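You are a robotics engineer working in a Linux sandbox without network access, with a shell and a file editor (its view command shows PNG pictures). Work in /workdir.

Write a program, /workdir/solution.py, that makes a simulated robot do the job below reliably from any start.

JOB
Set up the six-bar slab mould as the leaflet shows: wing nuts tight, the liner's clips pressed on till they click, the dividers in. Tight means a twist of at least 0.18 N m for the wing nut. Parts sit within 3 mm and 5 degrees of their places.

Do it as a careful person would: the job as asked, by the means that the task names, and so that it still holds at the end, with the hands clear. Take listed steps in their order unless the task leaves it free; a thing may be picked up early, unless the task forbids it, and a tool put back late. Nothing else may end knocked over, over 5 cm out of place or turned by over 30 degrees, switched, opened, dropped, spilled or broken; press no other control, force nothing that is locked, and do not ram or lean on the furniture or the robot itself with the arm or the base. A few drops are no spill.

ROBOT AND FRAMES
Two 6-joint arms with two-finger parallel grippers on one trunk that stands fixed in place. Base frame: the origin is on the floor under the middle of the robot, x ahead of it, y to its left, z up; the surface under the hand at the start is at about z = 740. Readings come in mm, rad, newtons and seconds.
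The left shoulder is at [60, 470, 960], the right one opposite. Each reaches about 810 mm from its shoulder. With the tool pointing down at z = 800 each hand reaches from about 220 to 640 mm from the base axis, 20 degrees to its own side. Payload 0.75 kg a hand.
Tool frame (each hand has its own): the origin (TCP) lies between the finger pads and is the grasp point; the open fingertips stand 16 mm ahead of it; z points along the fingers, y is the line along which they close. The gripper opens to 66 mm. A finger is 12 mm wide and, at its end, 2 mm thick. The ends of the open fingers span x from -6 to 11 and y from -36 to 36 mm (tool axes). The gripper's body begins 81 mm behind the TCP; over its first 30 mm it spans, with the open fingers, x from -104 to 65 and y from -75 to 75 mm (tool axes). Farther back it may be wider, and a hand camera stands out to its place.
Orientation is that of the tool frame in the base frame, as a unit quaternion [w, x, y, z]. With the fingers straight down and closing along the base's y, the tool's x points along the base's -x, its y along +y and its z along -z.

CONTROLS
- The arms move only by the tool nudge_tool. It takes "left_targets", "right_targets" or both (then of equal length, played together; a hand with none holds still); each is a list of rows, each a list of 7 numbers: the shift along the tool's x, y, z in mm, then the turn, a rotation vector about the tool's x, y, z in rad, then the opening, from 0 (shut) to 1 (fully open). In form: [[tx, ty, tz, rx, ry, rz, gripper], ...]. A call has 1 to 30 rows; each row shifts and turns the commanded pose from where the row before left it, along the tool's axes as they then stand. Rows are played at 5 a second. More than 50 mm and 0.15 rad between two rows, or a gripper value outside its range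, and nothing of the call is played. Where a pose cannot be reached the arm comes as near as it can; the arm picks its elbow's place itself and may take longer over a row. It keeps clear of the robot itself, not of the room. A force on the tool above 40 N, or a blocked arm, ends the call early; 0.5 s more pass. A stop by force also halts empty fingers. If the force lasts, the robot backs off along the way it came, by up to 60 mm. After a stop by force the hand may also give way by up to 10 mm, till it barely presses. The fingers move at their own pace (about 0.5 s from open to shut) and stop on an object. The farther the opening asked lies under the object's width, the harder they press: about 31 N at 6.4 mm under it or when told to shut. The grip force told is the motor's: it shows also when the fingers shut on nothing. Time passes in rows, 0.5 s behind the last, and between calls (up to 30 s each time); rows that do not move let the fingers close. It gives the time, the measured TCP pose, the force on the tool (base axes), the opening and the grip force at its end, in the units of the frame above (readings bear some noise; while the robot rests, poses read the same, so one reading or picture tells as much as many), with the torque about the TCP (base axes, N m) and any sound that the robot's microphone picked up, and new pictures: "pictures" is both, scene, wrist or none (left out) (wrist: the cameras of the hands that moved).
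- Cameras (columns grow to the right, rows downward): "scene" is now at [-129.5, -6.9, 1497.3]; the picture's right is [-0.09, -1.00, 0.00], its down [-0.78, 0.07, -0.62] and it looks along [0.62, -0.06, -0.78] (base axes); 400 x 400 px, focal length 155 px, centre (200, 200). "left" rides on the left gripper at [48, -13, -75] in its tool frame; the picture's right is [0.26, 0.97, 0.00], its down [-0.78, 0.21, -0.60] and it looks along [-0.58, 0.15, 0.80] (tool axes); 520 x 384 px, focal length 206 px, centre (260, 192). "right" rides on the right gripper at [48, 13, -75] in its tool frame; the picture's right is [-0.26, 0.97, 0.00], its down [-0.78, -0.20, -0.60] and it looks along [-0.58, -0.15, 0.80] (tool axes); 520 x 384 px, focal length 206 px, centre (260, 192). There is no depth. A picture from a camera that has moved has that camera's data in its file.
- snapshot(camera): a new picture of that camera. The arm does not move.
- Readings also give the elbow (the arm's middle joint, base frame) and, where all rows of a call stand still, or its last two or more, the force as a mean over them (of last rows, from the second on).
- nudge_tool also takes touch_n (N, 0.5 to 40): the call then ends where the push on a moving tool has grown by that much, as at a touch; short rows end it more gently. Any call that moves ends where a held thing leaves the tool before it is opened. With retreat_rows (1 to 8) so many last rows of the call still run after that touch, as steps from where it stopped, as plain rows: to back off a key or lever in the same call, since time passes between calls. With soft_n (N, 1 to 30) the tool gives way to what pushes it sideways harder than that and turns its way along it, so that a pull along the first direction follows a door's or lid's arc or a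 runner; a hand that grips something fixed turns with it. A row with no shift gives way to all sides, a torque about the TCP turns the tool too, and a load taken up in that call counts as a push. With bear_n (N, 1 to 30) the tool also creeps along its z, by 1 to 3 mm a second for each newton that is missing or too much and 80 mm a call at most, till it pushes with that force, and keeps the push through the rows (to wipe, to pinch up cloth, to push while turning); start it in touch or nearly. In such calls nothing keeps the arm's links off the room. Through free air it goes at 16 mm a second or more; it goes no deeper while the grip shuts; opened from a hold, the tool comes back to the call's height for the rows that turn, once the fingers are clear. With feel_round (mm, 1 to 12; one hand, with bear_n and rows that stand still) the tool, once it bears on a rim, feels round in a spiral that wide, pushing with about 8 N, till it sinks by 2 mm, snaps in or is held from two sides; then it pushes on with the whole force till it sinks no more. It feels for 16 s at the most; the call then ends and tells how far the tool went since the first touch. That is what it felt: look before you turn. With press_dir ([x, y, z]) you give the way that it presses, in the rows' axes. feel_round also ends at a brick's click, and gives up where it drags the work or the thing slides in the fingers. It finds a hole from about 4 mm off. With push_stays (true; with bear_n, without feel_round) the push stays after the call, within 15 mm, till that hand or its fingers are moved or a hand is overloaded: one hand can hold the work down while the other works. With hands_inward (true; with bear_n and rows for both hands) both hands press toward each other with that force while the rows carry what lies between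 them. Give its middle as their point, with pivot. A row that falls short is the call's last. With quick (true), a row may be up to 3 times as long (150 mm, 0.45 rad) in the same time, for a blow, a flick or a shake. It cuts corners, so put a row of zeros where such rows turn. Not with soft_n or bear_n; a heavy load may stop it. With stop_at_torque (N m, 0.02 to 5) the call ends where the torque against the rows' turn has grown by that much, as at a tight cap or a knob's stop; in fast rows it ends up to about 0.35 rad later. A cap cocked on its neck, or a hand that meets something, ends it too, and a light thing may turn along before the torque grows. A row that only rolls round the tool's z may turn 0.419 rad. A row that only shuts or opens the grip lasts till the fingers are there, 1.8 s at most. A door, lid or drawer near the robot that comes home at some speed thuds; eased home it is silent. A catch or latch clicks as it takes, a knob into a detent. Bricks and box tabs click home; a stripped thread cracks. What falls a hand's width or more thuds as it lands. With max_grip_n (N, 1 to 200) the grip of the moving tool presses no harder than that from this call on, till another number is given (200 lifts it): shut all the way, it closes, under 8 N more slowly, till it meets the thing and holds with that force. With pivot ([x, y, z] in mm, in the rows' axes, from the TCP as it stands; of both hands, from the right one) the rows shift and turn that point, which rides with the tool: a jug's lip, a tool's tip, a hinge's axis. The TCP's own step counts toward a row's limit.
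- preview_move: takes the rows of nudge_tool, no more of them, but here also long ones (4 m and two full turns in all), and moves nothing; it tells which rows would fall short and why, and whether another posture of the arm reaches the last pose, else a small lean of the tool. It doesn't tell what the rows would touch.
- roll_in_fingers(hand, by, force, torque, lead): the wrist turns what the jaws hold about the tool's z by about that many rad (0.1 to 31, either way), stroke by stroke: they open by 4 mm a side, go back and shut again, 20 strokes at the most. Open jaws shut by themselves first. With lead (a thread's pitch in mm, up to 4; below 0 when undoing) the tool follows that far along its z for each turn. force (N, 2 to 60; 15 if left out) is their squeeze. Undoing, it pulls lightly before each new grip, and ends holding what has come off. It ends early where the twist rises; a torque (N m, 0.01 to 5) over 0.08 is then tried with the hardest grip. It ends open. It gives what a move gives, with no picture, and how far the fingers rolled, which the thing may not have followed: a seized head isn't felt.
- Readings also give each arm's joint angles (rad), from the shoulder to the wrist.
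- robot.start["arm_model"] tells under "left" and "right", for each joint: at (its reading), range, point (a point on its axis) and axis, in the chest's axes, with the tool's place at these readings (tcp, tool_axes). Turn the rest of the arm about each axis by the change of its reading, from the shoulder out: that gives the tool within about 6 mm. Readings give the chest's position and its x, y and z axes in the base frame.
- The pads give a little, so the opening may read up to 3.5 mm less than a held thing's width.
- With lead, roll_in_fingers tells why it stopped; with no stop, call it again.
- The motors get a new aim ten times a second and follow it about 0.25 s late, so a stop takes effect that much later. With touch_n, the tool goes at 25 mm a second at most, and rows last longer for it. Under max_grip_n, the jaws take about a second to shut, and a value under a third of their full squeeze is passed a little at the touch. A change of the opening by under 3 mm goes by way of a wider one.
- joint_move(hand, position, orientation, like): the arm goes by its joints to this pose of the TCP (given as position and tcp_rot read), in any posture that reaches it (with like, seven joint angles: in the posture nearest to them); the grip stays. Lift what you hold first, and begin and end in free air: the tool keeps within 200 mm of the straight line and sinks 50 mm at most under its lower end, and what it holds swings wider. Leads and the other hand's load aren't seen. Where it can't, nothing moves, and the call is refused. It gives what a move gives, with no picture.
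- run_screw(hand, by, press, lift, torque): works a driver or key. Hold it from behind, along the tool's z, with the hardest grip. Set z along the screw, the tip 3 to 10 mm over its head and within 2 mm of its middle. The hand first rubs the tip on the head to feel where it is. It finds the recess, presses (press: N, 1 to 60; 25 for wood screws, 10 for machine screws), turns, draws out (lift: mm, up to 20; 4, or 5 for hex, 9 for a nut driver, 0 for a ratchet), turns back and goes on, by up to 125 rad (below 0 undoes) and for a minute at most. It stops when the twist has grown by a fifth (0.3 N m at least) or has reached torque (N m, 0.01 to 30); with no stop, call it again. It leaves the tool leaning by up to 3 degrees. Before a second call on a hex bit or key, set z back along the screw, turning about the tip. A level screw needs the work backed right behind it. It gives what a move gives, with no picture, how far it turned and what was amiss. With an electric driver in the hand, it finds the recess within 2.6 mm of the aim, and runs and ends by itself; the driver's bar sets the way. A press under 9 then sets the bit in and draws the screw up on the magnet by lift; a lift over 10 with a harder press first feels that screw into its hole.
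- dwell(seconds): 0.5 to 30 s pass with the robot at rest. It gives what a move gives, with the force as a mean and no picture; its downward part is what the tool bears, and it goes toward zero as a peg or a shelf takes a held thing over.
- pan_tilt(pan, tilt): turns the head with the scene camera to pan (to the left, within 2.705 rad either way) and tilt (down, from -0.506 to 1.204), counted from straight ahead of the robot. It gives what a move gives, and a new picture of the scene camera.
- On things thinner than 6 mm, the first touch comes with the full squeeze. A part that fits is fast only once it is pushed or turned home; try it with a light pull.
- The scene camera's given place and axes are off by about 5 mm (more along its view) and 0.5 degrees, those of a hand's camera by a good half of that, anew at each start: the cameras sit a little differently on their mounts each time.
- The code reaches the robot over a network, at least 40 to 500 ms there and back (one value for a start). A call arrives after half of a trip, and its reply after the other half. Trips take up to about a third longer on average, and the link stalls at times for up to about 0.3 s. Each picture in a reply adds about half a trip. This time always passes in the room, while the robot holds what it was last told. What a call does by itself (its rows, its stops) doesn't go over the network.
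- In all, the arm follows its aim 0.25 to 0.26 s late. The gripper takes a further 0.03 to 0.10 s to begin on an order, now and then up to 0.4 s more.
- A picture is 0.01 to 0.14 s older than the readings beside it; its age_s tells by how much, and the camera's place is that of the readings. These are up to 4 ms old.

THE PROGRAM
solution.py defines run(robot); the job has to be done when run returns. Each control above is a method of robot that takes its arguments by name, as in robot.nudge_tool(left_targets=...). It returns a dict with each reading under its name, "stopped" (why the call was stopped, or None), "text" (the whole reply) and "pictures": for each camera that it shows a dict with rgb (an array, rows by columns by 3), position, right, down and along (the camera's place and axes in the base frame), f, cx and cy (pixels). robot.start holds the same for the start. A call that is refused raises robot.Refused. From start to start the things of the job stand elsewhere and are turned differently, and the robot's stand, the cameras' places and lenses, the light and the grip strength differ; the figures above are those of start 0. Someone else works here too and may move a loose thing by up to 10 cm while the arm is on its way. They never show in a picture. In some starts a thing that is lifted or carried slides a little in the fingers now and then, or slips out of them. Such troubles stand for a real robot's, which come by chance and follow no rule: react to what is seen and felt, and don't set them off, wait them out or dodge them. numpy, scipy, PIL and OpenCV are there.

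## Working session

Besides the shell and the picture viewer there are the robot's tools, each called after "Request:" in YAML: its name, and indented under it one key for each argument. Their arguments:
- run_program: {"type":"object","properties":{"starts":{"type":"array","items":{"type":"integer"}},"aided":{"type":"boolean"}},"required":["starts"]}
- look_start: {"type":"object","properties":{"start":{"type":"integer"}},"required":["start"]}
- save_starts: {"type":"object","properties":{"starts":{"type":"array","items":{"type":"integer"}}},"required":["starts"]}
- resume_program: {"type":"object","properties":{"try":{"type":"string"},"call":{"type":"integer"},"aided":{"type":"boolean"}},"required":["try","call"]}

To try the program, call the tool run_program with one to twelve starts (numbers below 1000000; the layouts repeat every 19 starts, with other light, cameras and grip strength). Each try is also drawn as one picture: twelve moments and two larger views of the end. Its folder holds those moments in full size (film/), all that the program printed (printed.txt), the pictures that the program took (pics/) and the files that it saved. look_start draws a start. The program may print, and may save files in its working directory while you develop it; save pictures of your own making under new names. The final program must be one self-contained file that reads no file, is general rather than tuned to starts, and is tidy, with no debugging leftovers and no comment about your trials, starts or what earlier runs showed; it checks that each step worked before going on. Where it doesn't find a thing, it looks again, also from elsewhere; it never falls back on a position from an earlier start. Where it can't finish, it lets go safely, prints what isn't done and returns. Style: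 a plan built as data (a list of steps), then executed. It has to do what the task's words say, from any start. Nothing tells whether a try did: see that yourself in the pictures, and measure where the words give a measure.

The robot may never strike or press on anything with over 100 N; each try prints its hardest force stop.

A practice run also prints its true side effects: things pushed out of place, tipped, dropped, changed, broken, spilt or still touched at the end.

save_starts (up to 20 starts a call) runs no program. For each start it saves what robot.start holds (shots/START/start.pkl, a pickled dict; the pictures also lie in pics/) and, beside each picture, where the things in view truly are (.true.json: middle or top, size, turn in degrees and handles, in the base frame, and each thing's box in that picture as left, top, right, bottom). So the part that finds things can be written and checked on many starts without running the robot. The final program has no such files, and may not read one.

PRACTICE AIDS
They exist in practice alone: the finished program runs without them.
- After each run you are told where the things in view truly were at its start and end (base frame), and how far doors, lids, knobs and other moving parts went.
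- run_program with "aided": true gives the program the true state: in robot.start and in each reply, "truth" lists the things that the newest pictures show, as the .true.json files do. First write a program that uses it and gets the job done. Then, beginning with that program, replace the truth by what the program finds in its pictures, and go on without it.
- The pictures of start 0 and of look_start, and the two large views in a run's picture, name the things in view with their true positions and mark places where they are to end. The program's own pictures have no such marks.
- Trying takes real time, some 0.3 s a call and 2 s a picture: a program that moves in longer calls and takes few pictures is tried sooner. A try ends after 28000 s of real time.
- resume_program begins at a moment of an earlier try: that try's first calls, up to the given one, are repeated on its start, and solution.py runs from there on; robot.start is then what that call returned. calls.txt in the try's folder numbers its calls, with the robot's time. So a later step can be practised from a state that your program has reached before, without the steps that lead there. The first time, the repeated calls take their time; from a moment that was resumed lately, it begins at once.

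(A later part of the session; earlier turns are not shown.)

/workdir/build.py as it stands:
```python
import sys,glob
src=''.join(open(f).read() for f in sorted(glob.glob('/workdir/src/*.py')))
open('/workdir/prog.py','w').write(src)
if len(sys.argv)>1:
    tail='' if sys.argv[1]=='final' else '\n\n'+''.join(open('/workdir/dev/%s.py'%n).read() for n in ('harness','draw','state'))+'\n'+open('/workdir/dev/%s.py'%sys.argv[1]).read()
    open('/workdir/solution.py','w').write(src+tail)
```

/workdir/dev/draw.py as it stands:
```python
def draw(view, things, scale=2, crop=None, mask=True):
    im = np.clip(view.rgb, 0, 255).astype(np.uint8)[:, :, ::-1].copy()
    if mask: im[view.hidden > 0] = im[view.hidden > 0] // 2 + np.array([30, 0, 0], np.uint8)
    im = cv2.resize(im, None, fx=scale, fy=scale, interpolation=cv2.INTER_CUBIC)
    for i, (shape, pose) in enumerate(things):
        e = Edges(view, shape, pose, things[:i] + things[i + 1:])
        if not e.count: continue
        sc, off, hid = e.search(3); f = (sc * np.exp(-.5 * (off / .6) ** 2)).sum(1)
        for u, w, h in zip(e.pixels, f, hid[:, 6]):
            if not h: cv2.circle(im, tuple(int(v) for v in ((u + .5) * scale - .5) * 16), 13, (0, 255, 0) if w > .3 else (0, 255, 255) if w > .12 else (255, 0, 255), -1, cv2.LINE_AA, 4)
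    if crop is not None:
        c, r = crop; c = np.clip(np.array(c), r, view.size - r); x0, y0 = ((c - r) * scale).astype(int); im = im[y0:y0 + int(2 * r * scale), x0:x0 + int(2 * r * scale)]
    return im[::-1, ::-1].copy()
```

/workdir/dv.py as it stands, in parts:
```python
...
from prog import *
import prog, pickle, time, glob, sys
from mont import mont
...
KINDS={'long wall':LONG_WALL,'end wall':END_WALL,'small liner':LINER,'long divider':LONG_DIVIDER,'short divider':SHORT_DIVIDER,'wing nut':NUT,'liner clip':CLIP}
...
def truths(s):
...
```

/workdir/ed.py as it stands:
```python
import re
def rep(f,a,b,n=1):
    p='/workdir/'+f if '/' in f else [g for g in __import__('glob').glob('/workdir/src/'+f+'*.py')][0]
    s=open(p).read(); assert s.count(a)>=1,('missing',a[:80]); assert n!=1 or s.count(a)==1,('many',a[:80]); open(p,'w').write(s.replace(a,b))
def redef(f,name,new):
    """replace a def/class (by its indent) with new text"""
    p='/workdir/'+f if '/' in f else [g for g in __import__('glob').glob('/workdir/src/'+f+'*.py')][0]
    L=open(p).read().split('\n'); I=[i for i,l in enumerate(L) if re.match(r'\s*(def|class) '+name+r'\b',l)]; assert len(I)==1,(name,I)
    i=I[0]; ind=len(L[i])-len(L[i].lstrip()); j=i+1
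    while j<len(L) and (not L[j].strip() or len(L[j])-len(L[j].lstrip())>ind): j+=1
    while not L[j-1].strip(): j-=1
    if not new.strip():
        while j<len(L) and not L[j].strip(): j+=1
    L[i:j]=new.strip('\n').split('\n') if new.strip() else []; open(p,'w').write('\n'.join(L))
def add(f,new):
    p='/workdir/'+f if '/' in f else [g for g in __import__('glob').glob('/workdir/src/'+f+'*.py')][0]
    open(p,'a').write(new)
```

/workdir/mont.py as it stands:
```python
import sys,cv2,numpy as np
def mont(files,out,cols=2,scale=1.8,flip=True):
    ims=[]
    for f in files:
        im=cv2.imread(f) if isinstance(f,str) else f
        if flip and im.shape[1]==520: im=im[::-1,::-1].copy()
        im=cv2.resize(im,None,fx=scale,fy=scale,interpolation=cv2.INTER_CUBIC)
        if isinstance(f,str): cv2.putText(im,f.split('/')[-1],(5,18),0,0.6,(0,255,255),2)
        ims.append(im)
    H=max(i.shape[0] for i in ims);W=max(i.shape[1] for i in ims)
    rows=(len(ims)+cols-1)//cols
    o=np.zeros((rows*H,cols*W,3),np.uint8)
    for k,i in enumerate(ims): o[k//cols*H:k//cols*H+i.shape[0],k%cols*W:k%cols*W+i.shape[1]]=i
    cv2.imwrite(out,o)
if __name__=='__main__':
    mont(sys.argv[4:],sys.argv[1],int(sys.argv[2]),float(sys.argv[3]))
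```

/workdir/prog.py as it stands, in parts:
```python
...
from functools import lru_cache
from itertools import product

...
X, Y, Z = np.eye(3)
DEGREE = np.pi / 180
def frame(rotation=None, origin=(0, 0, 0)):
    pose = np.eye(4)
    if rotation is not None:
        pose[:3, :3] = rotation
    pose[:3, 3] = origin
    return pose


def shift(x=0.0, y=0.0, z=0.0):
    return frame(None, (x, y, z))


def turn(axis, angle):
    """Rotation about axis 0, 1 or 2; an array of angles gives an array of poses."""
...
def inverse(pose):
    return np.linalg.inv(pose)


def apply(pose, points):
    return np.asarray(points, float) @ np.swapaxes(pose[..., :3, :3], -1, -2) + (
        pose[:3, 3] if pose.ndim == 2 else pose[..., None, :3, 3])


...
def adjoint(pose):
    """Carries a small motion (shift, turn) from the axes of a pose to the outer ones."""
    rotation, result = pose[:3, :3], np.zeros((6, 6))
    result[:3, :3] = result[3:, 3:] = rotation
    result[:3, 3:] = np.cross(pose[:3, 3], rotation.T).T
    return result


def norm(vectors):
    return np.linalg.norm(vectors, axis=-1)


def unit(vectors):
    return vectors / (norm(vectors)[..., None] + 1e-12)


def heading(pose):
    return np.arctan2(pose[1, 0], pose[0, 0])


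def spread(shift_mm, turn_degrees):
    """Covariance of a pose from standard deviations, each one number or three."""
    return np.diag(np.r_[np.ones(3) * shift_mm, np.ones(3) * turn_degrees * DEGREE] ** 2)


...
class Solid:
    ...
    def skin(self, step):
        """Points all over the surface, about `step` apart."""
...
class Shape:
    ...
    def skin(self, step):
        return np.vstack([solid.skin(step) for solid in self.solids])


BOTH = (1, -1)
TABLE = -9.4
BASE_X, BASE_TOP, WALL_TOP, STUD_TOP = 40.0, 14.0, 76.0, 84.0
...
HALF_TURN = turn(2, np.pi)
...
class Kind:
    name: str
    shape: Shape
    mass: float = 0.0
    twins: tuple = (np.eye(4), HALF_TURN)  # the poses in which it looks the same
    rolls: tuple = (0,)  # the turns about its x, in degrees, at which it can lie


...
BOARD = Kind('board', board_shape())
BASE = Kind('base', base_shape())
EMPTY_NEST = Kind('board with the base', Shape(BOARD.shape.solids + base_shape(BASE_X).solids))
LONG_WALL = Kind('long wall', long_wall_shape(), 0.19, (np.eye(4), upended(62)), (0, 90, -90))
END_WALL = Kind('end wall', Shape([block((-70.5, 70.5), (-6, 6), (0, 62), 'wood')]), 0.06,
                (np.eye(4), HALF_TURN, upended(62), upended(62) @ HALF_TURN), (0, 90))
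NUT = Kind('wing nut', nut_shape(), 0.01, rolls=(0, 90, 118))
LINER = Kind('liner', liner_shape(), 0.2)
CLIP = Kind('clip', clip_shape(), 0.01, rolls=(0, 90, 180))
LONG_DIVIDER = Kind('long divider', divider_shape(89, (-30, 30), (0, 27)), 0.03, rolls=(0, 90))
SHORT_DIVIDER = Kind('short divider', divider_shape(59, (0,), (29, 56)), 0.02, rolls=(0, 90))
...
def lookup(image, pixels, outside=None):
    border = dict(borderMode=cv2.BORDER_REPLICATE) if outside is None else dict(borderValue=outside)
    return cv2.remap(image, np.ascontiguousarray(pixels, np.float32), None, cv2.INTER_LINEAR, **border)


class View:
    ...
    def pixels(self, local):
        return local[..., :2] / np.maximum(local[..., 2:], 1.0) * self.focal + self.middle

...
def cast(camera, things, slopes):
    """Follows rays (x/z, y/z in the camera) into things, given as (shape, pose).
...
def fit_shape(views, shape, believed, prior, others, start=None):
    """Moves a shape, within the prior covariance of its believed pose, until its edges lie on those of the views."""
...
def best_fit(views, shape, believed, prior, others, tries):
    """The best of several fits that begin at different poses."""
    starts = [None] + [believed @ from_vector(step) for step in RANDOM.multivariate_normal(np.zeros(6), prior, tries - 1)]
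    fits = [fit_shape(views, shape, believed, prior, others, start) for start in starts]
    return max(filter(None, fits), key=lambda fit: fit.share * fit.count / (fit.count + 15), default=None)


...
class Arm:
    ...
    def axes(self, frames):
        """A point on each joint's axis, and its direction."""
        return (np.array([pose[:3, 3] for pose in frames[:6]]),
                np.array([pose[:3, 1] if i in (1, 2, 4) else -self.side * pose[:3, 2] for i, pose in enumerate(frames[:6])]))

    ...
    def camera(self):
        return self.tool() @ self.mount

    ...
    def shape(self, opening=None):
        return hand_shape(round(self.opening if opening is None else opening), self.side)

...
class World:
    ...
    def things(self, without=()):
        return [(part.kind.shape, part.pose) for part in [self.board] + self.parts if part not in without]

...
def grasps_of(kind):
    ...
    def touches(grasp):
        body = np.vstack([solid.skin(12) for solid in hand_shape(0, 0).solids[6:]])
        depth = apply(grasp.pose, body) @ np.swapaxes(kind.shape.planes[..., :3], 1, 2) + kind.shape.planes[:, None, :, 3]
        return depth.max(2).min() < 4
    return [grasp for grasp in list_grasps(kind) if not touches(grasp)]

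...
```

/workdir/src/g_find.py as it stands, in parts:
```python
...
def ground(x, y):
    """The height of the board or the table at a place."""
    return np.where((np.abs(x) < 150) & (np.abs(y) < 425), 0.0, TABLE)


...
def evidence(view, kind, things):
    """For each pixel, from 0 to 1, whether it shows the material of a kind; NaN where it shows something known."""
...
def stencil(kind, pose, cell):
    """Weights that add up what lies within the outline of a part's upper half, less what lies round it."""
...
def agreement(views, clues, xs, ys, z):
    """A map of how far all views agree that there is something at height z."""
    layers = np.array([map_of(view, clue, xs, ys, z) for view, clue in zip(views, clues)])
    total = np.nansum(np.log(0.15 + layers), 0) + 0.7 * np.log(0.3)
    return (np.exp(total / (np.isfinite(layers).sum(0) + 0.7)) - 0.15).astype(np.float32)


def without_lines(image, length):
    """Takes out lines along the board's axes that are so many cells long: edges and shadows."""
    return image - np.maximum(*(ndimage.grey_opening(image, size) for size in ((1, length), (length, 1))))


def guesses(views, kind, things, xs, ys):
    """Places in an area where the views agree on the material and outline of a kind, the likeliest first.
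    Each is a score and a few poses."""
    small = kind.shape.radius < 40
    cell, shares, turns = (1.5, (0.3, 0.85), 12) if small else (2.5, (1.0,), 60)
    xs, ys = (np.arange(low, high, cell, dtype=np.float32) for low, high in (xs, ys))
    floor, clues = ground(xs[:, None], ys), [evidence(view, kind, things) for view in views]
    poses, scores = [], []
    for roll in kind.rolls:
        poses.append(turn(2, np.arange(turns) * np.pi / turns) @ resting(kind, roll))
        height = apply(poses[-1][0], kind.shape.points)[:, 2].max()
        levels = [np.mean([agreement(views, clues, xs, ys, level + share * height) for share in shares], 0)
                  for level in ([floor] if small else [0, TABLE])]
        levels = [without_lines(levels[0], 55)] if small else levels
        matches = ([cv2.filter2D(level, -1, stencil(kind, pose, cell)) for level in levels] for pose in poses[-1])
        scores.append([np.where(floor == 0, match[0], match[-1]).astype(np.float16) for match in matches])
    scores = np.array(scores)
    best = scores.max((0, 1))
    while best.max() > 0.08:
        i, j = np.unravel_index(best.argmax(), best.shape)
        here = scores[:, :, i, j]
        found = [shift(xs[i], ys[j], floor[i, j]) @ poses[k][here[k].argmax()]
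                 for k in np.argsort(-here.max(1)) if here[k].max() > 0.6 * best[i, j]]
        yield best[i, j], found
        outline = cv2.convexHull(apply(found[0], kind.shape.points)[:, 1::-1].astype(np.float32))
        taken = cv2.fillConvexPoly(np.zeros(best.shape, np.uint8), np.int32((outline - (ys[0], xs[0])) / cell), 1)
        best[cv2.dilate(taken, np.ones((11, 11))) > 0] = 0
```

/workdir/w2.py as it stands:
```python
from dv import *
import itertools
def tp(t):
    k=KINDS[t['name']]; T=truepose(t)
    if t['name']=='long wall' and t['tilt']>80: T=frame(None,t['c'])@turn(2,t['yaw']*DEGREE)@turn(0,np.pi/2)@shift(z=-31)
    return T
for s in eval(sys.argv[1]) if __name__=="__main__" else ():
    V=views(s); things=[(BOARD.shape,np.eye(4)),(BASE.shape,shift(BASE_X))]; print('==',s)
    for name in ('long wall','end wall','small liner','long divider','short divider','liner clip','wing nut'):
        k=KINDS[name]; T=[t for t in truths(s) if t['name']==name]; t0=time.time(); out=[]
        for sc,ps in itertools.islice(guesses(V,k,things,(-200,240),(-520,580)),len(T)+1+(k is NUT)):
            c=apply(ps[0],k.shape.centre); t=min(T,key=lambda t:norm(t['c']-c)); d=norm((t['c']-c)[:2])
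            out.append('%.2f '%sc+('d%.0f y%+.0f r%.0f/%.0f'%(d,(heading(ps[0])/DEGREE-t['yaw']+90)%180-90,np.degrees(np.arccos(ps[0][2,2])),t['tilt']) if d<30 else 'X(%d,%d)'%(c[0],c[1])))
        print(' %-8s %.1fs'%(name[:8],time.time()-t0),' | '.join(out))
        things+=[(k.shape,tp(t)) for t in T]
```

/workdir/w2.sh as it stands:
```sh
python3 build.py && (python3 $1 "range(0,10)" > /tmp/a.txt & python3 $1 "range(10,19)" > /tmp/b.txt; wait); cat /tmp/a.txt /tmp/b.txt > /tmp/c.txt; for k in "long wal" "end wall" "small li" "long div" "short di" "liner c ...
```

View /workdir/v/m.png

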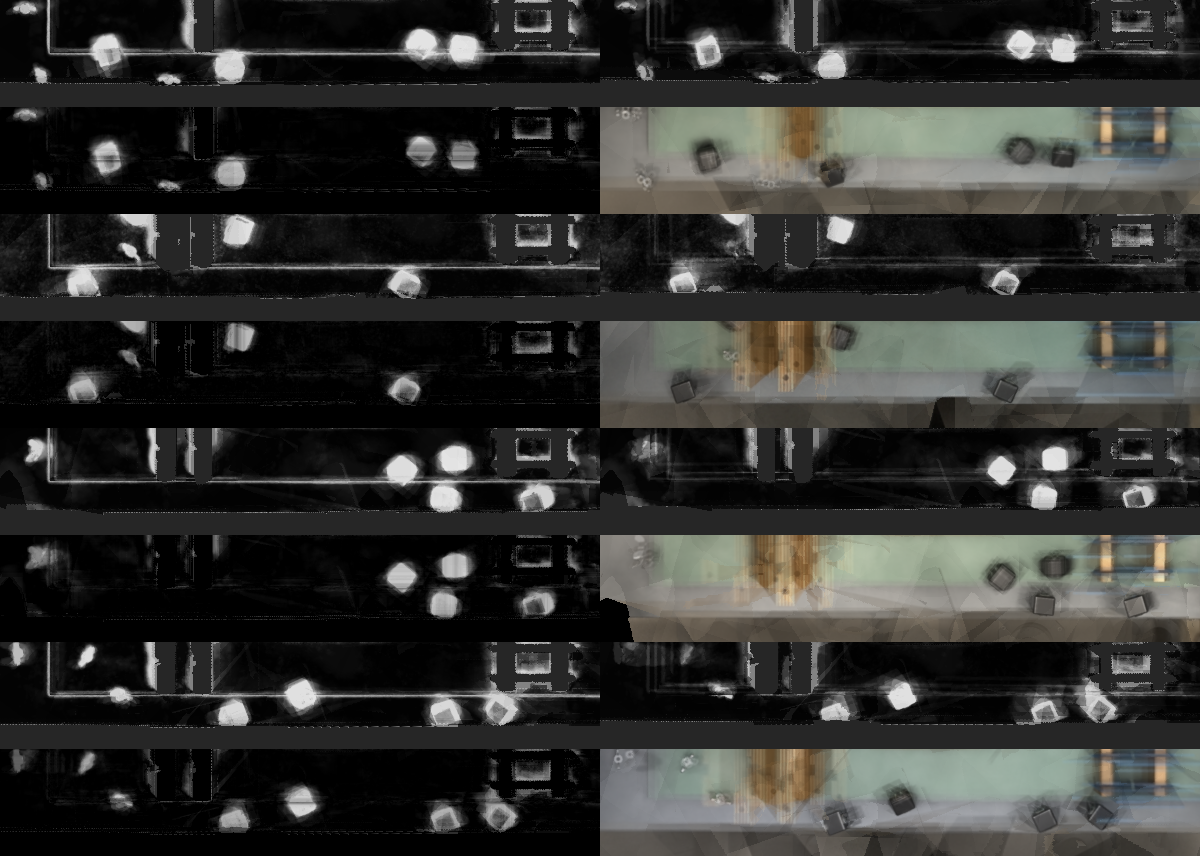

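```bash
cd /workdir && python3 - <<'E'
from ed import *
rep('g_',"cv2.filter2D(level, -1, stencil(kind, pose, cell))","cv2.filter2D(level, -1, stencil(kind, pose, cell), borderType=cv2.BORDER_CONSTANT)")
add('g_','''

def best_views(views, points, things, count):
    """The views that show most of some points, from near by and from different sides."""
    worth, directions = [], []
    for view in views:
        local = apply(inverse(view.camera), points)
        depth = cast(view.camera, things, local[:, :2] / np.maximum(local[:, 2:], 1))[0]
        shown = (lookup(view.hidden, view.pixels(local)[None], 1.0)[0] == 0) & (depth > local[:, 2] - 3) & (local[:, 2] > 20)
        worth.append(shown.mean() ** 2 / norm(local).mean())
        directions.append(unit(view.camera[:3, 3] - points.mean(0)))
    worth, chosen = np.array(worth), []
    while worth.max() > 0 and len(chosen) < count:
        chosen.append(worth.argmax())
        worth *= 1 - 0.5 * np.exp(-(norm(np.array(directions) - directions[chosen[-1]]) / 0.3) ** 2)
        worth[chosen] = 0
    return [views[i] for i in chosen]


def identify(views, kind, poses, things):
    """Fits a kind to the views from several rough poses; returns the best fit."""
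    views = best_views(views, apply(poses[0], kind.shape.skin(kind.shape.radius / 3)), things, 5)
    if kind.shape.radius < 40:
        middles = [frame(None, apply(pose, kind.shape.centre)) for pose in poses]
        poses = [middle @ turn(2, yaw * DEGREE) @ inverse(middle) @ pose
                 for middle, pose in zip(middles, poses) for yaw in (0, 45, 90, 135)]
        prior = spread((5, 5, 3), (9, 9, 14))
    else:
        poses = [pose @ twin for pose in poses for twin in (np.eye(4), HALF_TURN)[:1 + (kind is LONG_WALL)]]
        prior = spread((4, 4, 2), 2)
    fits = []
    for pose in poses:
        about = frame(pose[:3, :3].T, kind.shape.centre)
        fits.append(fit_shape(views, kind.shape, pose, adjoint(about) @ prior @ adjoint(about).T, things))
    return sorted(filter(None, fits), key=lambda fit: -fit.share)
''')
E
cat > w4.py <<'E'
from dv import *
from w2 import tp
import itertools
names=sys.argv[2].split(',') if len(sys.argv)>2 else None
for s in eval(sys.argv[1]):
    V=views(s); things=[(BOARD.shape,np.eye(4)),(BASE.shape,shift(BASE_X))]; print('==',s)
    for name in ('long wall','end wall','small liner','long divider','short divider','liner clip','wing nut'):
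        k=KINDS[name]; T=[t for t in truths(s) if t['name']==name]; t0=time.time(); out=[]
        for sc,ps in itertools.islice(guesses(V,k,things,(-200,240),(-520,580)),len(T)+1+2*(k is NUT)) if name.split()[1] in os.environ.get('K',name) else ():
            F=identify(V,k,ps,things)
            if not F: out.append('none'); continue
            f=F[0]; c=apply(f.pose,k.shape.centre); t=min(T,key=lambda t:norm(t['c']-c)); d=norm((t['c']-c)); m=360 if k is LONG_WALL else 180
            out.append('%.2f '%f.share+('d%.0f y%+.0f r%.0f/%.0f'%(d,(heading(f.pose)/DEGREE-t['yaw']+m/2)%m-m/2,np.degrees(np.arccos(f.pose[2,2])),t['tilt']) if d<30 else 'X(%d,%d)'%(c[0],c[1])))
        if out: print(' %-8s %3.0fs'%(name[:8],time.time()-t0),' | '.join(out))
        things+=[(k.shape,tp(t)) for t in T]
E
sed -i 's/^import prog, pickle/import os, prog, pickle/' dv.py; export OMP_NUM_THREADS=1; time bash w2.sh w4.py; head -8 /tmp/a.txt | cut -c1-20
```

```text
long wal
 0  .77 d1 | .88 d1 | .32 X(109,463)
 1  .75 d1 | .82 d1 y+1 | .26 X(94,373)
 2  .86 d1 | .86 d1 | .27 X(62,502)
 3  .47 d17 r86/95 | .80 d2 | .28 X(88,373)
 4  .81 d1 | .78 d1 | .23 X(147,373)
 5  .72 d0 | .87 d1 | .31 X(93,373)
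 6  .91 d1 | .79 d1 | .29 d29 r84/0
 7  .69 d0 | .89 d1 | .21 X(94,373)
 8  .74 d1 | .81 d1 | .23 X(87,373)
 9  .69 d0 | .70 d1 | .27 X(94,373)
10  .66 d0 | .74 d1 | .23 X(94,373)
11  .73 d0 | .81 d0 | .32 X(94,373)
12  .69 d1 | .69 d1 | .25 X(88,372)
13  .64 d0 | .76 d1 | .19 X(89,367)
14  .78 d1 | .82 d1 | .23 X(93,373)
15  .71 d0 | .80 d0 | .19 X(91,312)
16  .64 d1 | .76 d0 | .25 X(92,372)
17  .79 d1 | .72 d1 | .19 X(91,372)
18  .60 d1 | .75 d1 r1/0 | .20 X(63,365)
end wall
 0  .79 d1 | .75 d1 r1/0 | .12 X(172,30)
 1  .77 d1 | .85 d1 | .24 X(-14,370)
 2  .63 d1 r1/0 | .74 d1 | .06 X(125,337)
 3  .74 d1 | .68 d1 r1/0 | .26 X(-14,310)
 4  .71 d1 | .71 d1 r1/0 | .14 X(173,-43)
 5  .69 d1 | .81 d1 | .27 X(-17,310)
 6  .81 d1 | .81 d1 | .09 X(235,-39)
 7  .79 d1 | .69 d1 r1/0 | .15 X(193,-119)
 8  .78 d1 | .65 d1 | .08 X(190,-63)
 9  .76 d1 | .64 d1 | .13 X(58,-158)
10  .79 d1 r1/0 | .77 d1 | .10 X(177,-59)
11  .82 d1 | .70 d0 | .27 X(-16,370)
12  .64 d1 | .62 d1 | .14 X(224,-69)
13  .77 d1 | .70 d2 r1/0 | .12 X(178,31)
14  .73 d1 | .71 d1 | .70 X(42,253)
15  .79 d1 | .90 d1 | .24 X(69,394)
16  .75 d1 | .73 d1 | .10 X(212,143)
17  .82 d1 r1/0 | .83 d1 | .12 X(188,-203)
18  .67 d1 | .67 d2 r1/0 | .25 X(-16,371)
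small li
 0  .81 d1 | .21 X(65,-251)
 1  .82 d1 | .19 X(97,-257)
 2  .74 d1 r1/0 | .04 X(28,-301)
 3  .85 d1 | .12 X(54,-233)
 4  .85 d1 | .13 X(-12,-328)
 5  .88 d1 r1/0 | .21 X(105,-254)
 6  .78 d1 r1/0 | .17 X(112,-230)
 7  .84 d1 r1/0 | .16 X(56,-263)
 8  .77 d1 r1/0 | .15 X(56,-228)
 9  .80 d1 | .19 X(-67,-266)
10  .81 d1 | .16 X(103,-185)
11  .81 d1 | .24 X(-41,-358)
12  .83 d1 | .24 X(40,-461)
13  .78 d1 | .06 X(-32,-289)
14  .83 d1 | .20 X(153,-215)
15  .80 d1 r1/0 | .03 X(-98,-298)
16  .83 d1 | .08 X(27,-305)
17  .79 d1 y-1 | .18 X(134,-185)
18  .76 d1 | .18 X(111,-186)
long div
 0  .81 d0 | .46 X(-125,-301)
 1  .81 d0 | .53 X(-125,-302)
 2  .84 d0 | .39 X(-125,-308)
 3  .86 d0 | .49 X(-125,-330)
 4  .83 d0 | .47 X(-125,-305)
 5  .84 d0 | .40 X(-125,-292)
 6  .83 d0 | .42 X(-125,-303)
 7  .87 d1 | .44 X(-80,-290)
 8  .82 d1 | .45 X(-125,-296)
 9  .80 d1 | .36 X(-80,-298)
10  .91 d1 | .45 X(-125,-289)
11  .80 d1 | .36 X(-80,-303)
12  .82 d0 | .45 X(-79,-301)
13  .83 d0 | .37 X(-125,-296)
14  .82 d0 | .51 X(-125,-304)
15  .83 d1 | .46 X(-80,-297)
16  .84 d0 | .43 X(-125,-302)
17  .82 d1 | .43 X(-80,-300)
18  .87 d0 | .39 X(-125,-311)
short di
 0  .89 d0 | .87 d0 | .40 X(-125,-236)
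 1  .90 d0 | .88 d0 | .30 X(-79,-371)
 2  .83 d1 | .78 d1 | .31 X(-79,-367)
 3  .85 d1 | .84 d1 | .30 X(-80,-368)
 4  .83 d0 | .78 d0 | .38 X(-124,-368)
 5  .84 d1 | .86 d1 | .33 X(-79,-371)
 6  .85 d1 r1/0 | .79 d0 | .30 X(-79,-372)
 7  .89 d1 | .81 d1 | .32 X(-79,-369)
 8  .90 d0 | .90 d0 | .09 X(198,77)
 9  .82 d0 | .71 d0 | .31 X(-79,-371)
10  .79 d1 | .86 d1 | .28 X(-126,-226)
11  .83 d1 | .70 d1 | .29 X(-79,-373)
12  .87 d1 | .84 d1 | .38 X(-79,-369)
13  .80 d1 | .81 d1 | .31 X(-79,-374)
14  .86 d0 | .81 d0 | .27 X(-80,-374)
15  .93 d0 | .78 d0 | .34 X(-80,-370)
16  .83 d1 | .84 d0 | .29 X(-80,-375)
17  .91 d1 | .85 d0 | .30 X(-80,-374)
18  .80 d1 | .83 d0 | .28 X(-79,-374)
liner cl
 0  .70 d2 r20/19 | .71 d1 y+1 r3/0 | .70 d1 r2/0 | .71 d2 r18/17 | .24 X(-75,460)
 1  .77 d1 r17/17 | .71 d0 r2/0 | .76 d2 r18/17 | .78 d2 y-1 r16/17 | .21 X(-35,461)
 2  .73 d1 r2/0 | .67 d1 y+1 r2/0 | .79 d1 r2/0 | .74 d1 y+1 r1/0 | .21 X(-105,-317)
 3  .66 d1 r2/0 | .70 d1 r1/0 | .72 d2 r18/17 | .61 d1 r1/0 | .25 X(-79,353)
 4  .64 d0 y+1 r2/0 | .77 d2 r16/17 | .74 d1 r1/0 | .69 d0 r4/0 | .25 X(57,526)
 5  .66 d1 y+1 r3/0 | .66 d1 r4/0 | .81 d2 y-1 r3/0 | .75 d1 y+1 r2/0 | .30 X(-1,431)
 6  .66 d0 y-1 r2/0 | .78 d2 r17/17 | .78 d1 r2/0 | .79 d0 r3/0 | .21 X(-77,351)
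 7  .78 d1 y+1 r3/0 | .70 d1 r18/17 | .72 d1 r2/0 | .70 d1 y+1 r1/0 | .38 X(-162,354)
 8  .63 d0 y+1 r3/0 | .68 d1 r2/0 | .78 d2 r17/17 | .69 d1 r1/0 | .28 X(-57,-291)
 9  .64 d2 y-88 r161/21 | .70 d1 r3/0 | .69 d1 y+2 r3/0 | .75 d1 y-1 r1/0 | .41 X(-163,311)
10  .74 d1 r3/0 | .68 d0 y-1 r1/0 | .77 d1 y+1 r3/0 | .67 d1 y-2 r2/0 | .27 X(-101,437)
11  .67 d1 y+1 r1/0 | .77 d1 y-1 r2/0 | .75 d0 y+1 r3/0 | .76 d2 y+1 r1/0 | .23 X(-99,321)
12  .61 d1 r3/0 | .65 d1 y+1 r1/0 | .72 d1 r2/0 | .70 d2 y+1 r2/0 | .20 X(-36,352)
13  .69 d0 r2/0 | .75 d2 r17/17 | .63 d1 y-1 r3/0 | .64 d0 r3/0 | .35 X(-166,484)
14  .65 d3 y-89 r3/0 | .74 d1 r2/0 | .73 d2 y-1 r18/17 | .81 d1 r1/0 | .25 X(-124,326)
15  .71 d2 y+1 r3/0 | .71 d1 y-1 r3/0 | .79 d0 y+1 r1/0 | .78 d1 y-1 r2/0 | .23 X(-113,114)
16  .70 d0 r1/0 | .73 d1 y-2 r90/0 | .68 d0 y+1 | .70 d3 y-2 r18/17 | .25 X(224,-124)
17  .84 d2 r18/17 | .73 d1 y-1 r4/0 | .75 d0 y+1 r1/0 | .75 d1 y+1 r1/0 | .34 X(-159,318)
18  .70 d0 r4/0 | .67 d2 y-3 r91/0 | .65 d1 r2/0 | .58 d2 y-2 r90/0 | .24 X(8,441)
wing nut
 0  .83 d0 y-1 r1/0 | .86 d1 y+1 r2/0 | .78 d1 y-1 r3/0 | .86 d1 y-2 r2/0 | .59 X(-144,343) | .37 X(-29,-303) | .39 X(-31,-224)
 1  .86 d1 y-1 r2/0 | .88 d2 y+1 | .85 d1 y-1 r2/0 | .46 X(-31,-369) | .44 X(-19,-318) | .83 d1 y+1 r1/0 | .40 X(-71,-293)
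 2  .82 d1 | .81 d2 r1/0 | .48 X(-27,-242) | .76 d2 y+2 r1/0 | .42 X(-78,-299) | .44 X(-123,-308) | .36 X(-29,-296)
 3  .79 d2 y-1 r3/0 | .79 d0 r1/0 | .76 d2 r1/0 | .82 d1 y+1 r3/0 | .49 X(-30,-304) | .64 X(-167,-212) | .58 X(-45,254)
 4  .63 d7 y+4 r15/44 | .86 d1 r1/0 | .46 X(-34,-290) | .49 X(-27,-239) | .77 d1 y+1 r3/0 | .86 d1 y+1 r3/0 | .52 X(-28,-355)
 5  .89 d1 r1/0 | .44 X(-26,-370) | .88 d1 r1/0 | .44 X(-27,-305) | .64 X(-61,300) | .74 d3 r2/0 | .51 X(-28,-248)
 6  .89 d1 | .90 d1 y+1 r1/0 | .80 d1 r21/22 | .63 X(7,-272) | .88 d1 r1/0 | .40 X(-28,-371) | .44 X(-29,-305)
 7  .84 d1 r2/0 | .91 d1 r1/0 | .79 d1 r1/0 | .40 X(-60,-351) | .34 X(-26,-309) | .47 X(-77,-283) | .92 d1 y+1 r2/0
 8  .77 d1 r1/0 | .82 d1 r1/0 | .54 X(-30,-236) | .42 X(-66,-354) | .42 X(-71,-291) | .47 X(-27,-306) | .72 d3 y-2 r3/0
 9  .88 d1 r2/0 | .89 d1 y-1 r2/0 | .63 d6 y+59 r128/118 | .84 d1 r1/0 | .42 X(-29,-231) | .45 X(-25,-368) | .55 X(-167,124)
10  .84 d1 r1/0 | .83 d1 r91/90 | .62 X(-169,-305) | .43 X(-29,-302) | .55 X(-33,-237) | .80 d3 y-3 r3/0 | .56 X(32,-424)
11  .85 d1 y-1 r1/0 | .91 d1 r1/0 | .85 d1 r1/0 | .88 d1 y-1 r2/0 | .45 X(-29,-304) | .43 X(-26,-366) | .43 X(-29,-231)
12  .84 d1 r1/0 | .74 d1 y+1 | .81 d0 y-1 r1/0 | .78 d1 r1/0 | .58 X(-32,-235) | .56 X(-124,357) | .45 X(-26,-293)
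13  .88 d1 y-1 r1/0 | .88 d1 r1/0 | .80 d1 y+1 r3/0 | .46 X(-32,-355) | .39 X(41,-365) | .83 d1 y-1 r1/0 | .37 X(-26,-308)
14  .91 d1 | .87 d1 r1/0 | .86 d1 r3/0 | .88 d1 r1/0 | .50 X(-29,-371) | .43 X(-29,-301) | .46 X(-107,-348)
15  .87 d1 r1/0 | .85 d1 r1/0 | .73 d2 y+1 r2/0 | .48 X(-31,-245) | .45 X(-76,-298) | .78 d1 y+1 r5/0 | .45 X(-32,-288)
16  .84 d1 r1/0 | .87 d1 y-1 r2/0 | .77 d1 y+4 r1/0 | .88 d1 y-1 r1/0 | .43 X(-27,-363) | .40 X(-29,-306) | .74 X(-138,-5)
17  .87 d1 y+1 r2/0 | .74 d1 y+7 r14/0 | .88 d1 y-2 r2/0 | .87 d1 r2/0 | .42 X(-24,-379) | .42 X(-125,-298) | .42 X(223,-284)
18  .69 d2 y+1 r4/0 | .68 d1 y+1 r3/0 | .76 d1 y-1 r92/90 | .78 d1 y+1 r91/90 | .46 X(-32,-237) | .46 X(-78,-295) | .41 X(-28,-354)
== 0
 long wal   3s 0.77 
 end wall   1s 0.79 
 small li   1s 0.81 
 long div   2s 0.81 
 short di   2s 0.89 
 liner cl   6s 0.70 
 wing nut   5s 0.83 
real	3m4.695s
user	5m46.964s
sys	0m1.069s
```

```bash
cd /workdir && python3 - <<'E'
from ed import *
rep('b_',"    rolls: tuple = (0,)  # the turns about its x, in degrees, at which it can lie\n","""    lying: tuple = ()  # the turns (axis, degrees) at which it can lie other than upright

    @property
    def small(self):
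        return self.shape.radius < 40

    def rests(self):
        \"\"\"The poses in which it stands or lies on the origin.\"\"\"
        for pose in [np.eye(4)] + [turn(axis, angle * DEGREE) for axis, angle in self.lying]:
            points = apply(pose, self.shape.points)
            yield shift(*-(points.min(0) + points.max(0))[:2] / 2, -points[:, 2].min()) @ pose
""")
rep('b_',"(0, 90, -90))","((0, 90), (0, -90)))")
rep('b_',"HALF_TURN), (0, 90))","HALF_TURN), ((0, 90),))")
rep('b_',"rolls=(0, 90, 118))","lying=((0, 104), (1, 35)))")
rep('b_',"rolls=(0, 90, 180))","lying=((0, 90), (1, 90), (0, 180)))")
rep('b_',"rolls=(0, 90))","lying=((0, 90),))",2)
redef('g_','resting','')
redef('g_','guesses','''
def guesses(views, kind, things, xs, ys):
    """Poses in an area at which the views agree on the material and outline of a kind, the likeliest first."""
    cell, shares, turns = (1.5, (0.3, 0.85), 12) if kind.small else (2.5, (1.0,), 60)
    xs, ys = (np.arange(low, high, cell, dtype=np.float32) for low, high in (xs, ys))
    floor, clues = ground(xs[:, None], ys), [evidence(view, kind, things) for view in views]
    best, which, poses = np.zeros(floor.shape, np.float32), np.zeros(floor.shape, int), []
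    for rest in list(kind.rests())[:1 if kind.small else 2]:
        height = apply(rest, kind.shape.points)[:, 2].max()
        maps = [np.mean([agreement(views, clues, xs, ys, level + share * height) for share in shares], 0)
                for level in ([floor] if kind.small else [0, TABLE])]
        maps = [without_lines(maps[0], 55)] if kind.small else maps
        for pose in turn(2, np.arange(turns) * np.pi / turns) @ rest:
            matches = [cv2.filter2D(image, -1, stencil(kind, pose, cell), borderType=cv2.BORDER_CONSTANT) for image in maps]
            match = np.where(floor == 0, matches[0], matches[-1])
            which[match > best], best = len(poses), np.maximum(best, match)
            poses.append(pose)
    while best.max() > 0.1:
        i, j = np.unravel_index(best.argmax(), best.shape)
        pose = shift(xs[i], ys[j], floor[i, j]) @ poses[which[i, j]]
        yield pose
        outline = cv2.convexHull(apply(pose, kind.shape.points)[:, 1::-1].astype(np.float32))
        taken = cv2.fillConvexPoly(np.zeros(best.shape, np.uint8), np.int32((outline - (ys[0], xs[0])) / cell), 1)
        best[cv2.dilate(taken, np.ones((11, 11))) > 0] = 0
''')
redef('g_','identify','''
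def about_middle(kind, pose, covariance):
    """A covariance that is given about a part's middle in the board's axes, in the part's own axes."""
    carry = adjoint(frame(pose[:3, :3].T, kind.shape.centre))
    return carry @ covariance @ carry.T


def overlaps(kind, pose, things):
    """Whether a part at this pose would be inside something else."""
    points = apply(pose, kind.shape.centre + 0.7 * (kind.shape.skin(kind.shape.radius / 5) - kind.shape.centre))
    return any((depth_outside(shape, apply(inverse(other), points)) < -1.5).mean() > 0.15 for shape, other in things)


def identify(views, kind, guess, things, enough):
    """The best fit of a kind near a guess. It is tried in more and more poses until a share of its edges is `enough`."""
    views = best_views(views, apply(guess, kind.shape.skin(kind.shape.radius / 3)), things, 5)
    middle, fits = apply(guess, kind.shape.centre), []

    def attempt(pose, covariance, tries=1):
        fit = best_fit(views, kind.shape, pose, about_middle(kind, pose, covariance), things, tries)
        if fit and fit.count > 25 and not overlaps(kind, fit.pose, things):
            fits.append(fit)
            fits.sort(key=lambda fit: -fit.share - 0.03 * fit.pose[2, 2])

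    if kind.small:
        place = shift(*middle[:2], ground(*middle[:2])) @ turn(2, heading(guess))
        rounds = [[place @ turn(2, yaw * DEGREE) @ rest for yaw in range(0, 360 if number else 180, 45)]
                  for number, rest in enumerate(kind.rests())]
    else:
        flips = [turn(axis, np.pi) for axis in range(3)] if kind.lying else []
        rounds = [[guess] + [guess @ frame(None, kind.shape.centre) @ flip @ frame(None, -kind.shape.centre) for flip in flips]]
    for poses in rounds:
        for pose in poses:
            attempt(pose, spread((5, 5, 3), (9, 9, 14)) if kind.small else spread((4, 4, 2), 2))
        if fits and fits[0].share >= enough:
            return fits[0]
    for fit in fits[:3]:
        attempt(fit.pose, spread(3, 14) if kind.small else spread(6, 4), 4)
    return fits[0] if fits else None


def find(views, kind, things, area, count):
    """Fits of up to so many parts of a kind that are not among the known things."""
    fits = []
    for guess in islice(guesses(views, kind, things, *area), count + 2 + 6 * kind.small):
        fit = identify(views, kind, guess, things + [(kind.shape, fit.pose) for fit in fits], 0.62)
        fits += [fit] if fit and fit.share > 0.55 else []
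        if sum(fit.share > 0.62 for fit in fits) >= count:
            break
    return sorted(fits, key=lambda fit: -fit.share)[:count]
''')
rep('a_','from itertools import product','from itertools import islice, product')
rep('b_','''BOTH = (1, -1)
''','''def depth_outside(shape, points):
    """Roughly how far each point lies outside a shape; negative inside."""
    return (points @ np.swapaxes(shape.planes[..., :3], 1, 2) + shape.planes[:, None, :, 3]).max(2).min(0)


BOTH = (1, -1)
''')
rep('h_','''        depth = apply(grasp.pose, body) @ np.swapaxes(kind.shape.planes[..., :3], 1, 2) + kind.shape.planes[:, None, :, 3]
        return depth.max(2).min() < 4
''','''        return depth_outside(kind.shape, apply(grasp.pose, body)).min() < 4
''')
E
cat > w4.py <<'E'
from dv import *
for s in eval(sys.argv[1]):
    V=views(s); things=[(BOARD.shape,np.eye(4)),(BASE.shape,shift(BASE_X))]; print('==',s)
    for name in ('long wall','end wall','small liner','long divider','short divider','liner clip','wing nut'):
        k=KINDS[name]; T=[t for t in truths(s) if t['name']==name]; t0=time.time(); out=[]
        for f in find(V,k,things,((-200,240),(-520,580)),len(T)):
            c=apply(f.pose,k.shape.centre); t=min(T,key=lambda t:norm(t['c']-c)); d=norm((t['c']-c)); m=360 if k is LONG_WALL else 180
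            y=(heading(f.pose)/DEGREE-t['yaw']+m/2)%m-m/2; r=np.degrees(np.arccos(f.pose[2,2]))
            if k is LONG_WALL and r>170: y=(y+360)%360-180
            if 'wall' in name and r>170: r=180-r
            if d>2.5 or abs(y)>3 or abs(r-t['tilt'])>5: out.append('%.2f '%f.share+('d%.0f y%+.0f r%.0f/%.0f'%(d,y,r,t['tilt']) if d<30 else 'X(%d,%d)'%(c[0],c[1])))
            things.append((k.shape,f.pose))
        n=sum(x[0] is k.shape for x in things)
        if out or n!=len(T) or time.time()-t0>8: print(' %-8s %3.0fs'%(name[:8],time.time()-t0),n,' | '.join(out))
E
export OMP_NUM_THREADS=1; python3 build.py; time (python3 w4.py "range(0,10)" > /tmp/a.txt & python3 w4.py "range(10,19)" > /tmp/b.txt; wait); cat /tmp/a.txt /tmp/b.txt
```

```text
== 0
== 1
 wing nut   5s 4 0.63 X(-7,-320)
== 2
 wing nut  11s 4 0.82 d3 y-1 r1/0 | 0.63 X(-127,352)
== 3
== 4
 wing nut   5s 4 0.63 d6 y+5 r16/44
== 5
 wing nut   6s 4 0.68 X(-61,303)
== 6
 wing nut   3s 4 0.75 X(4,-269)
== 7
== 8
 wing nut  14s 4 0.71 d3 y-1 r4/0 | 0.59 X(-72,-187)
== 9
 liner cl   2s 4 0.62 d2 y-89 r14/21
== 10
 wing nut   8s 4 0.67 X(-169,-315)
== 11
== 12
== 13
== 14
 liner cl   2s 4 0.64 d3 y-88 r3/0
 wing nut   1s 4 0.85 d1 y+3 r5/0
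== 15
== 16
 liner cl   2s 4 0.71 d3 y-2 r18/17
 wing nut   4s 4 0.79 d1 y+5 r1/0
== 17
 liner cl   9s 4 
== 18
 liner cl  29s 4 
real	2m46.253s
user	5m25.233s
sys	0m1.366s
```

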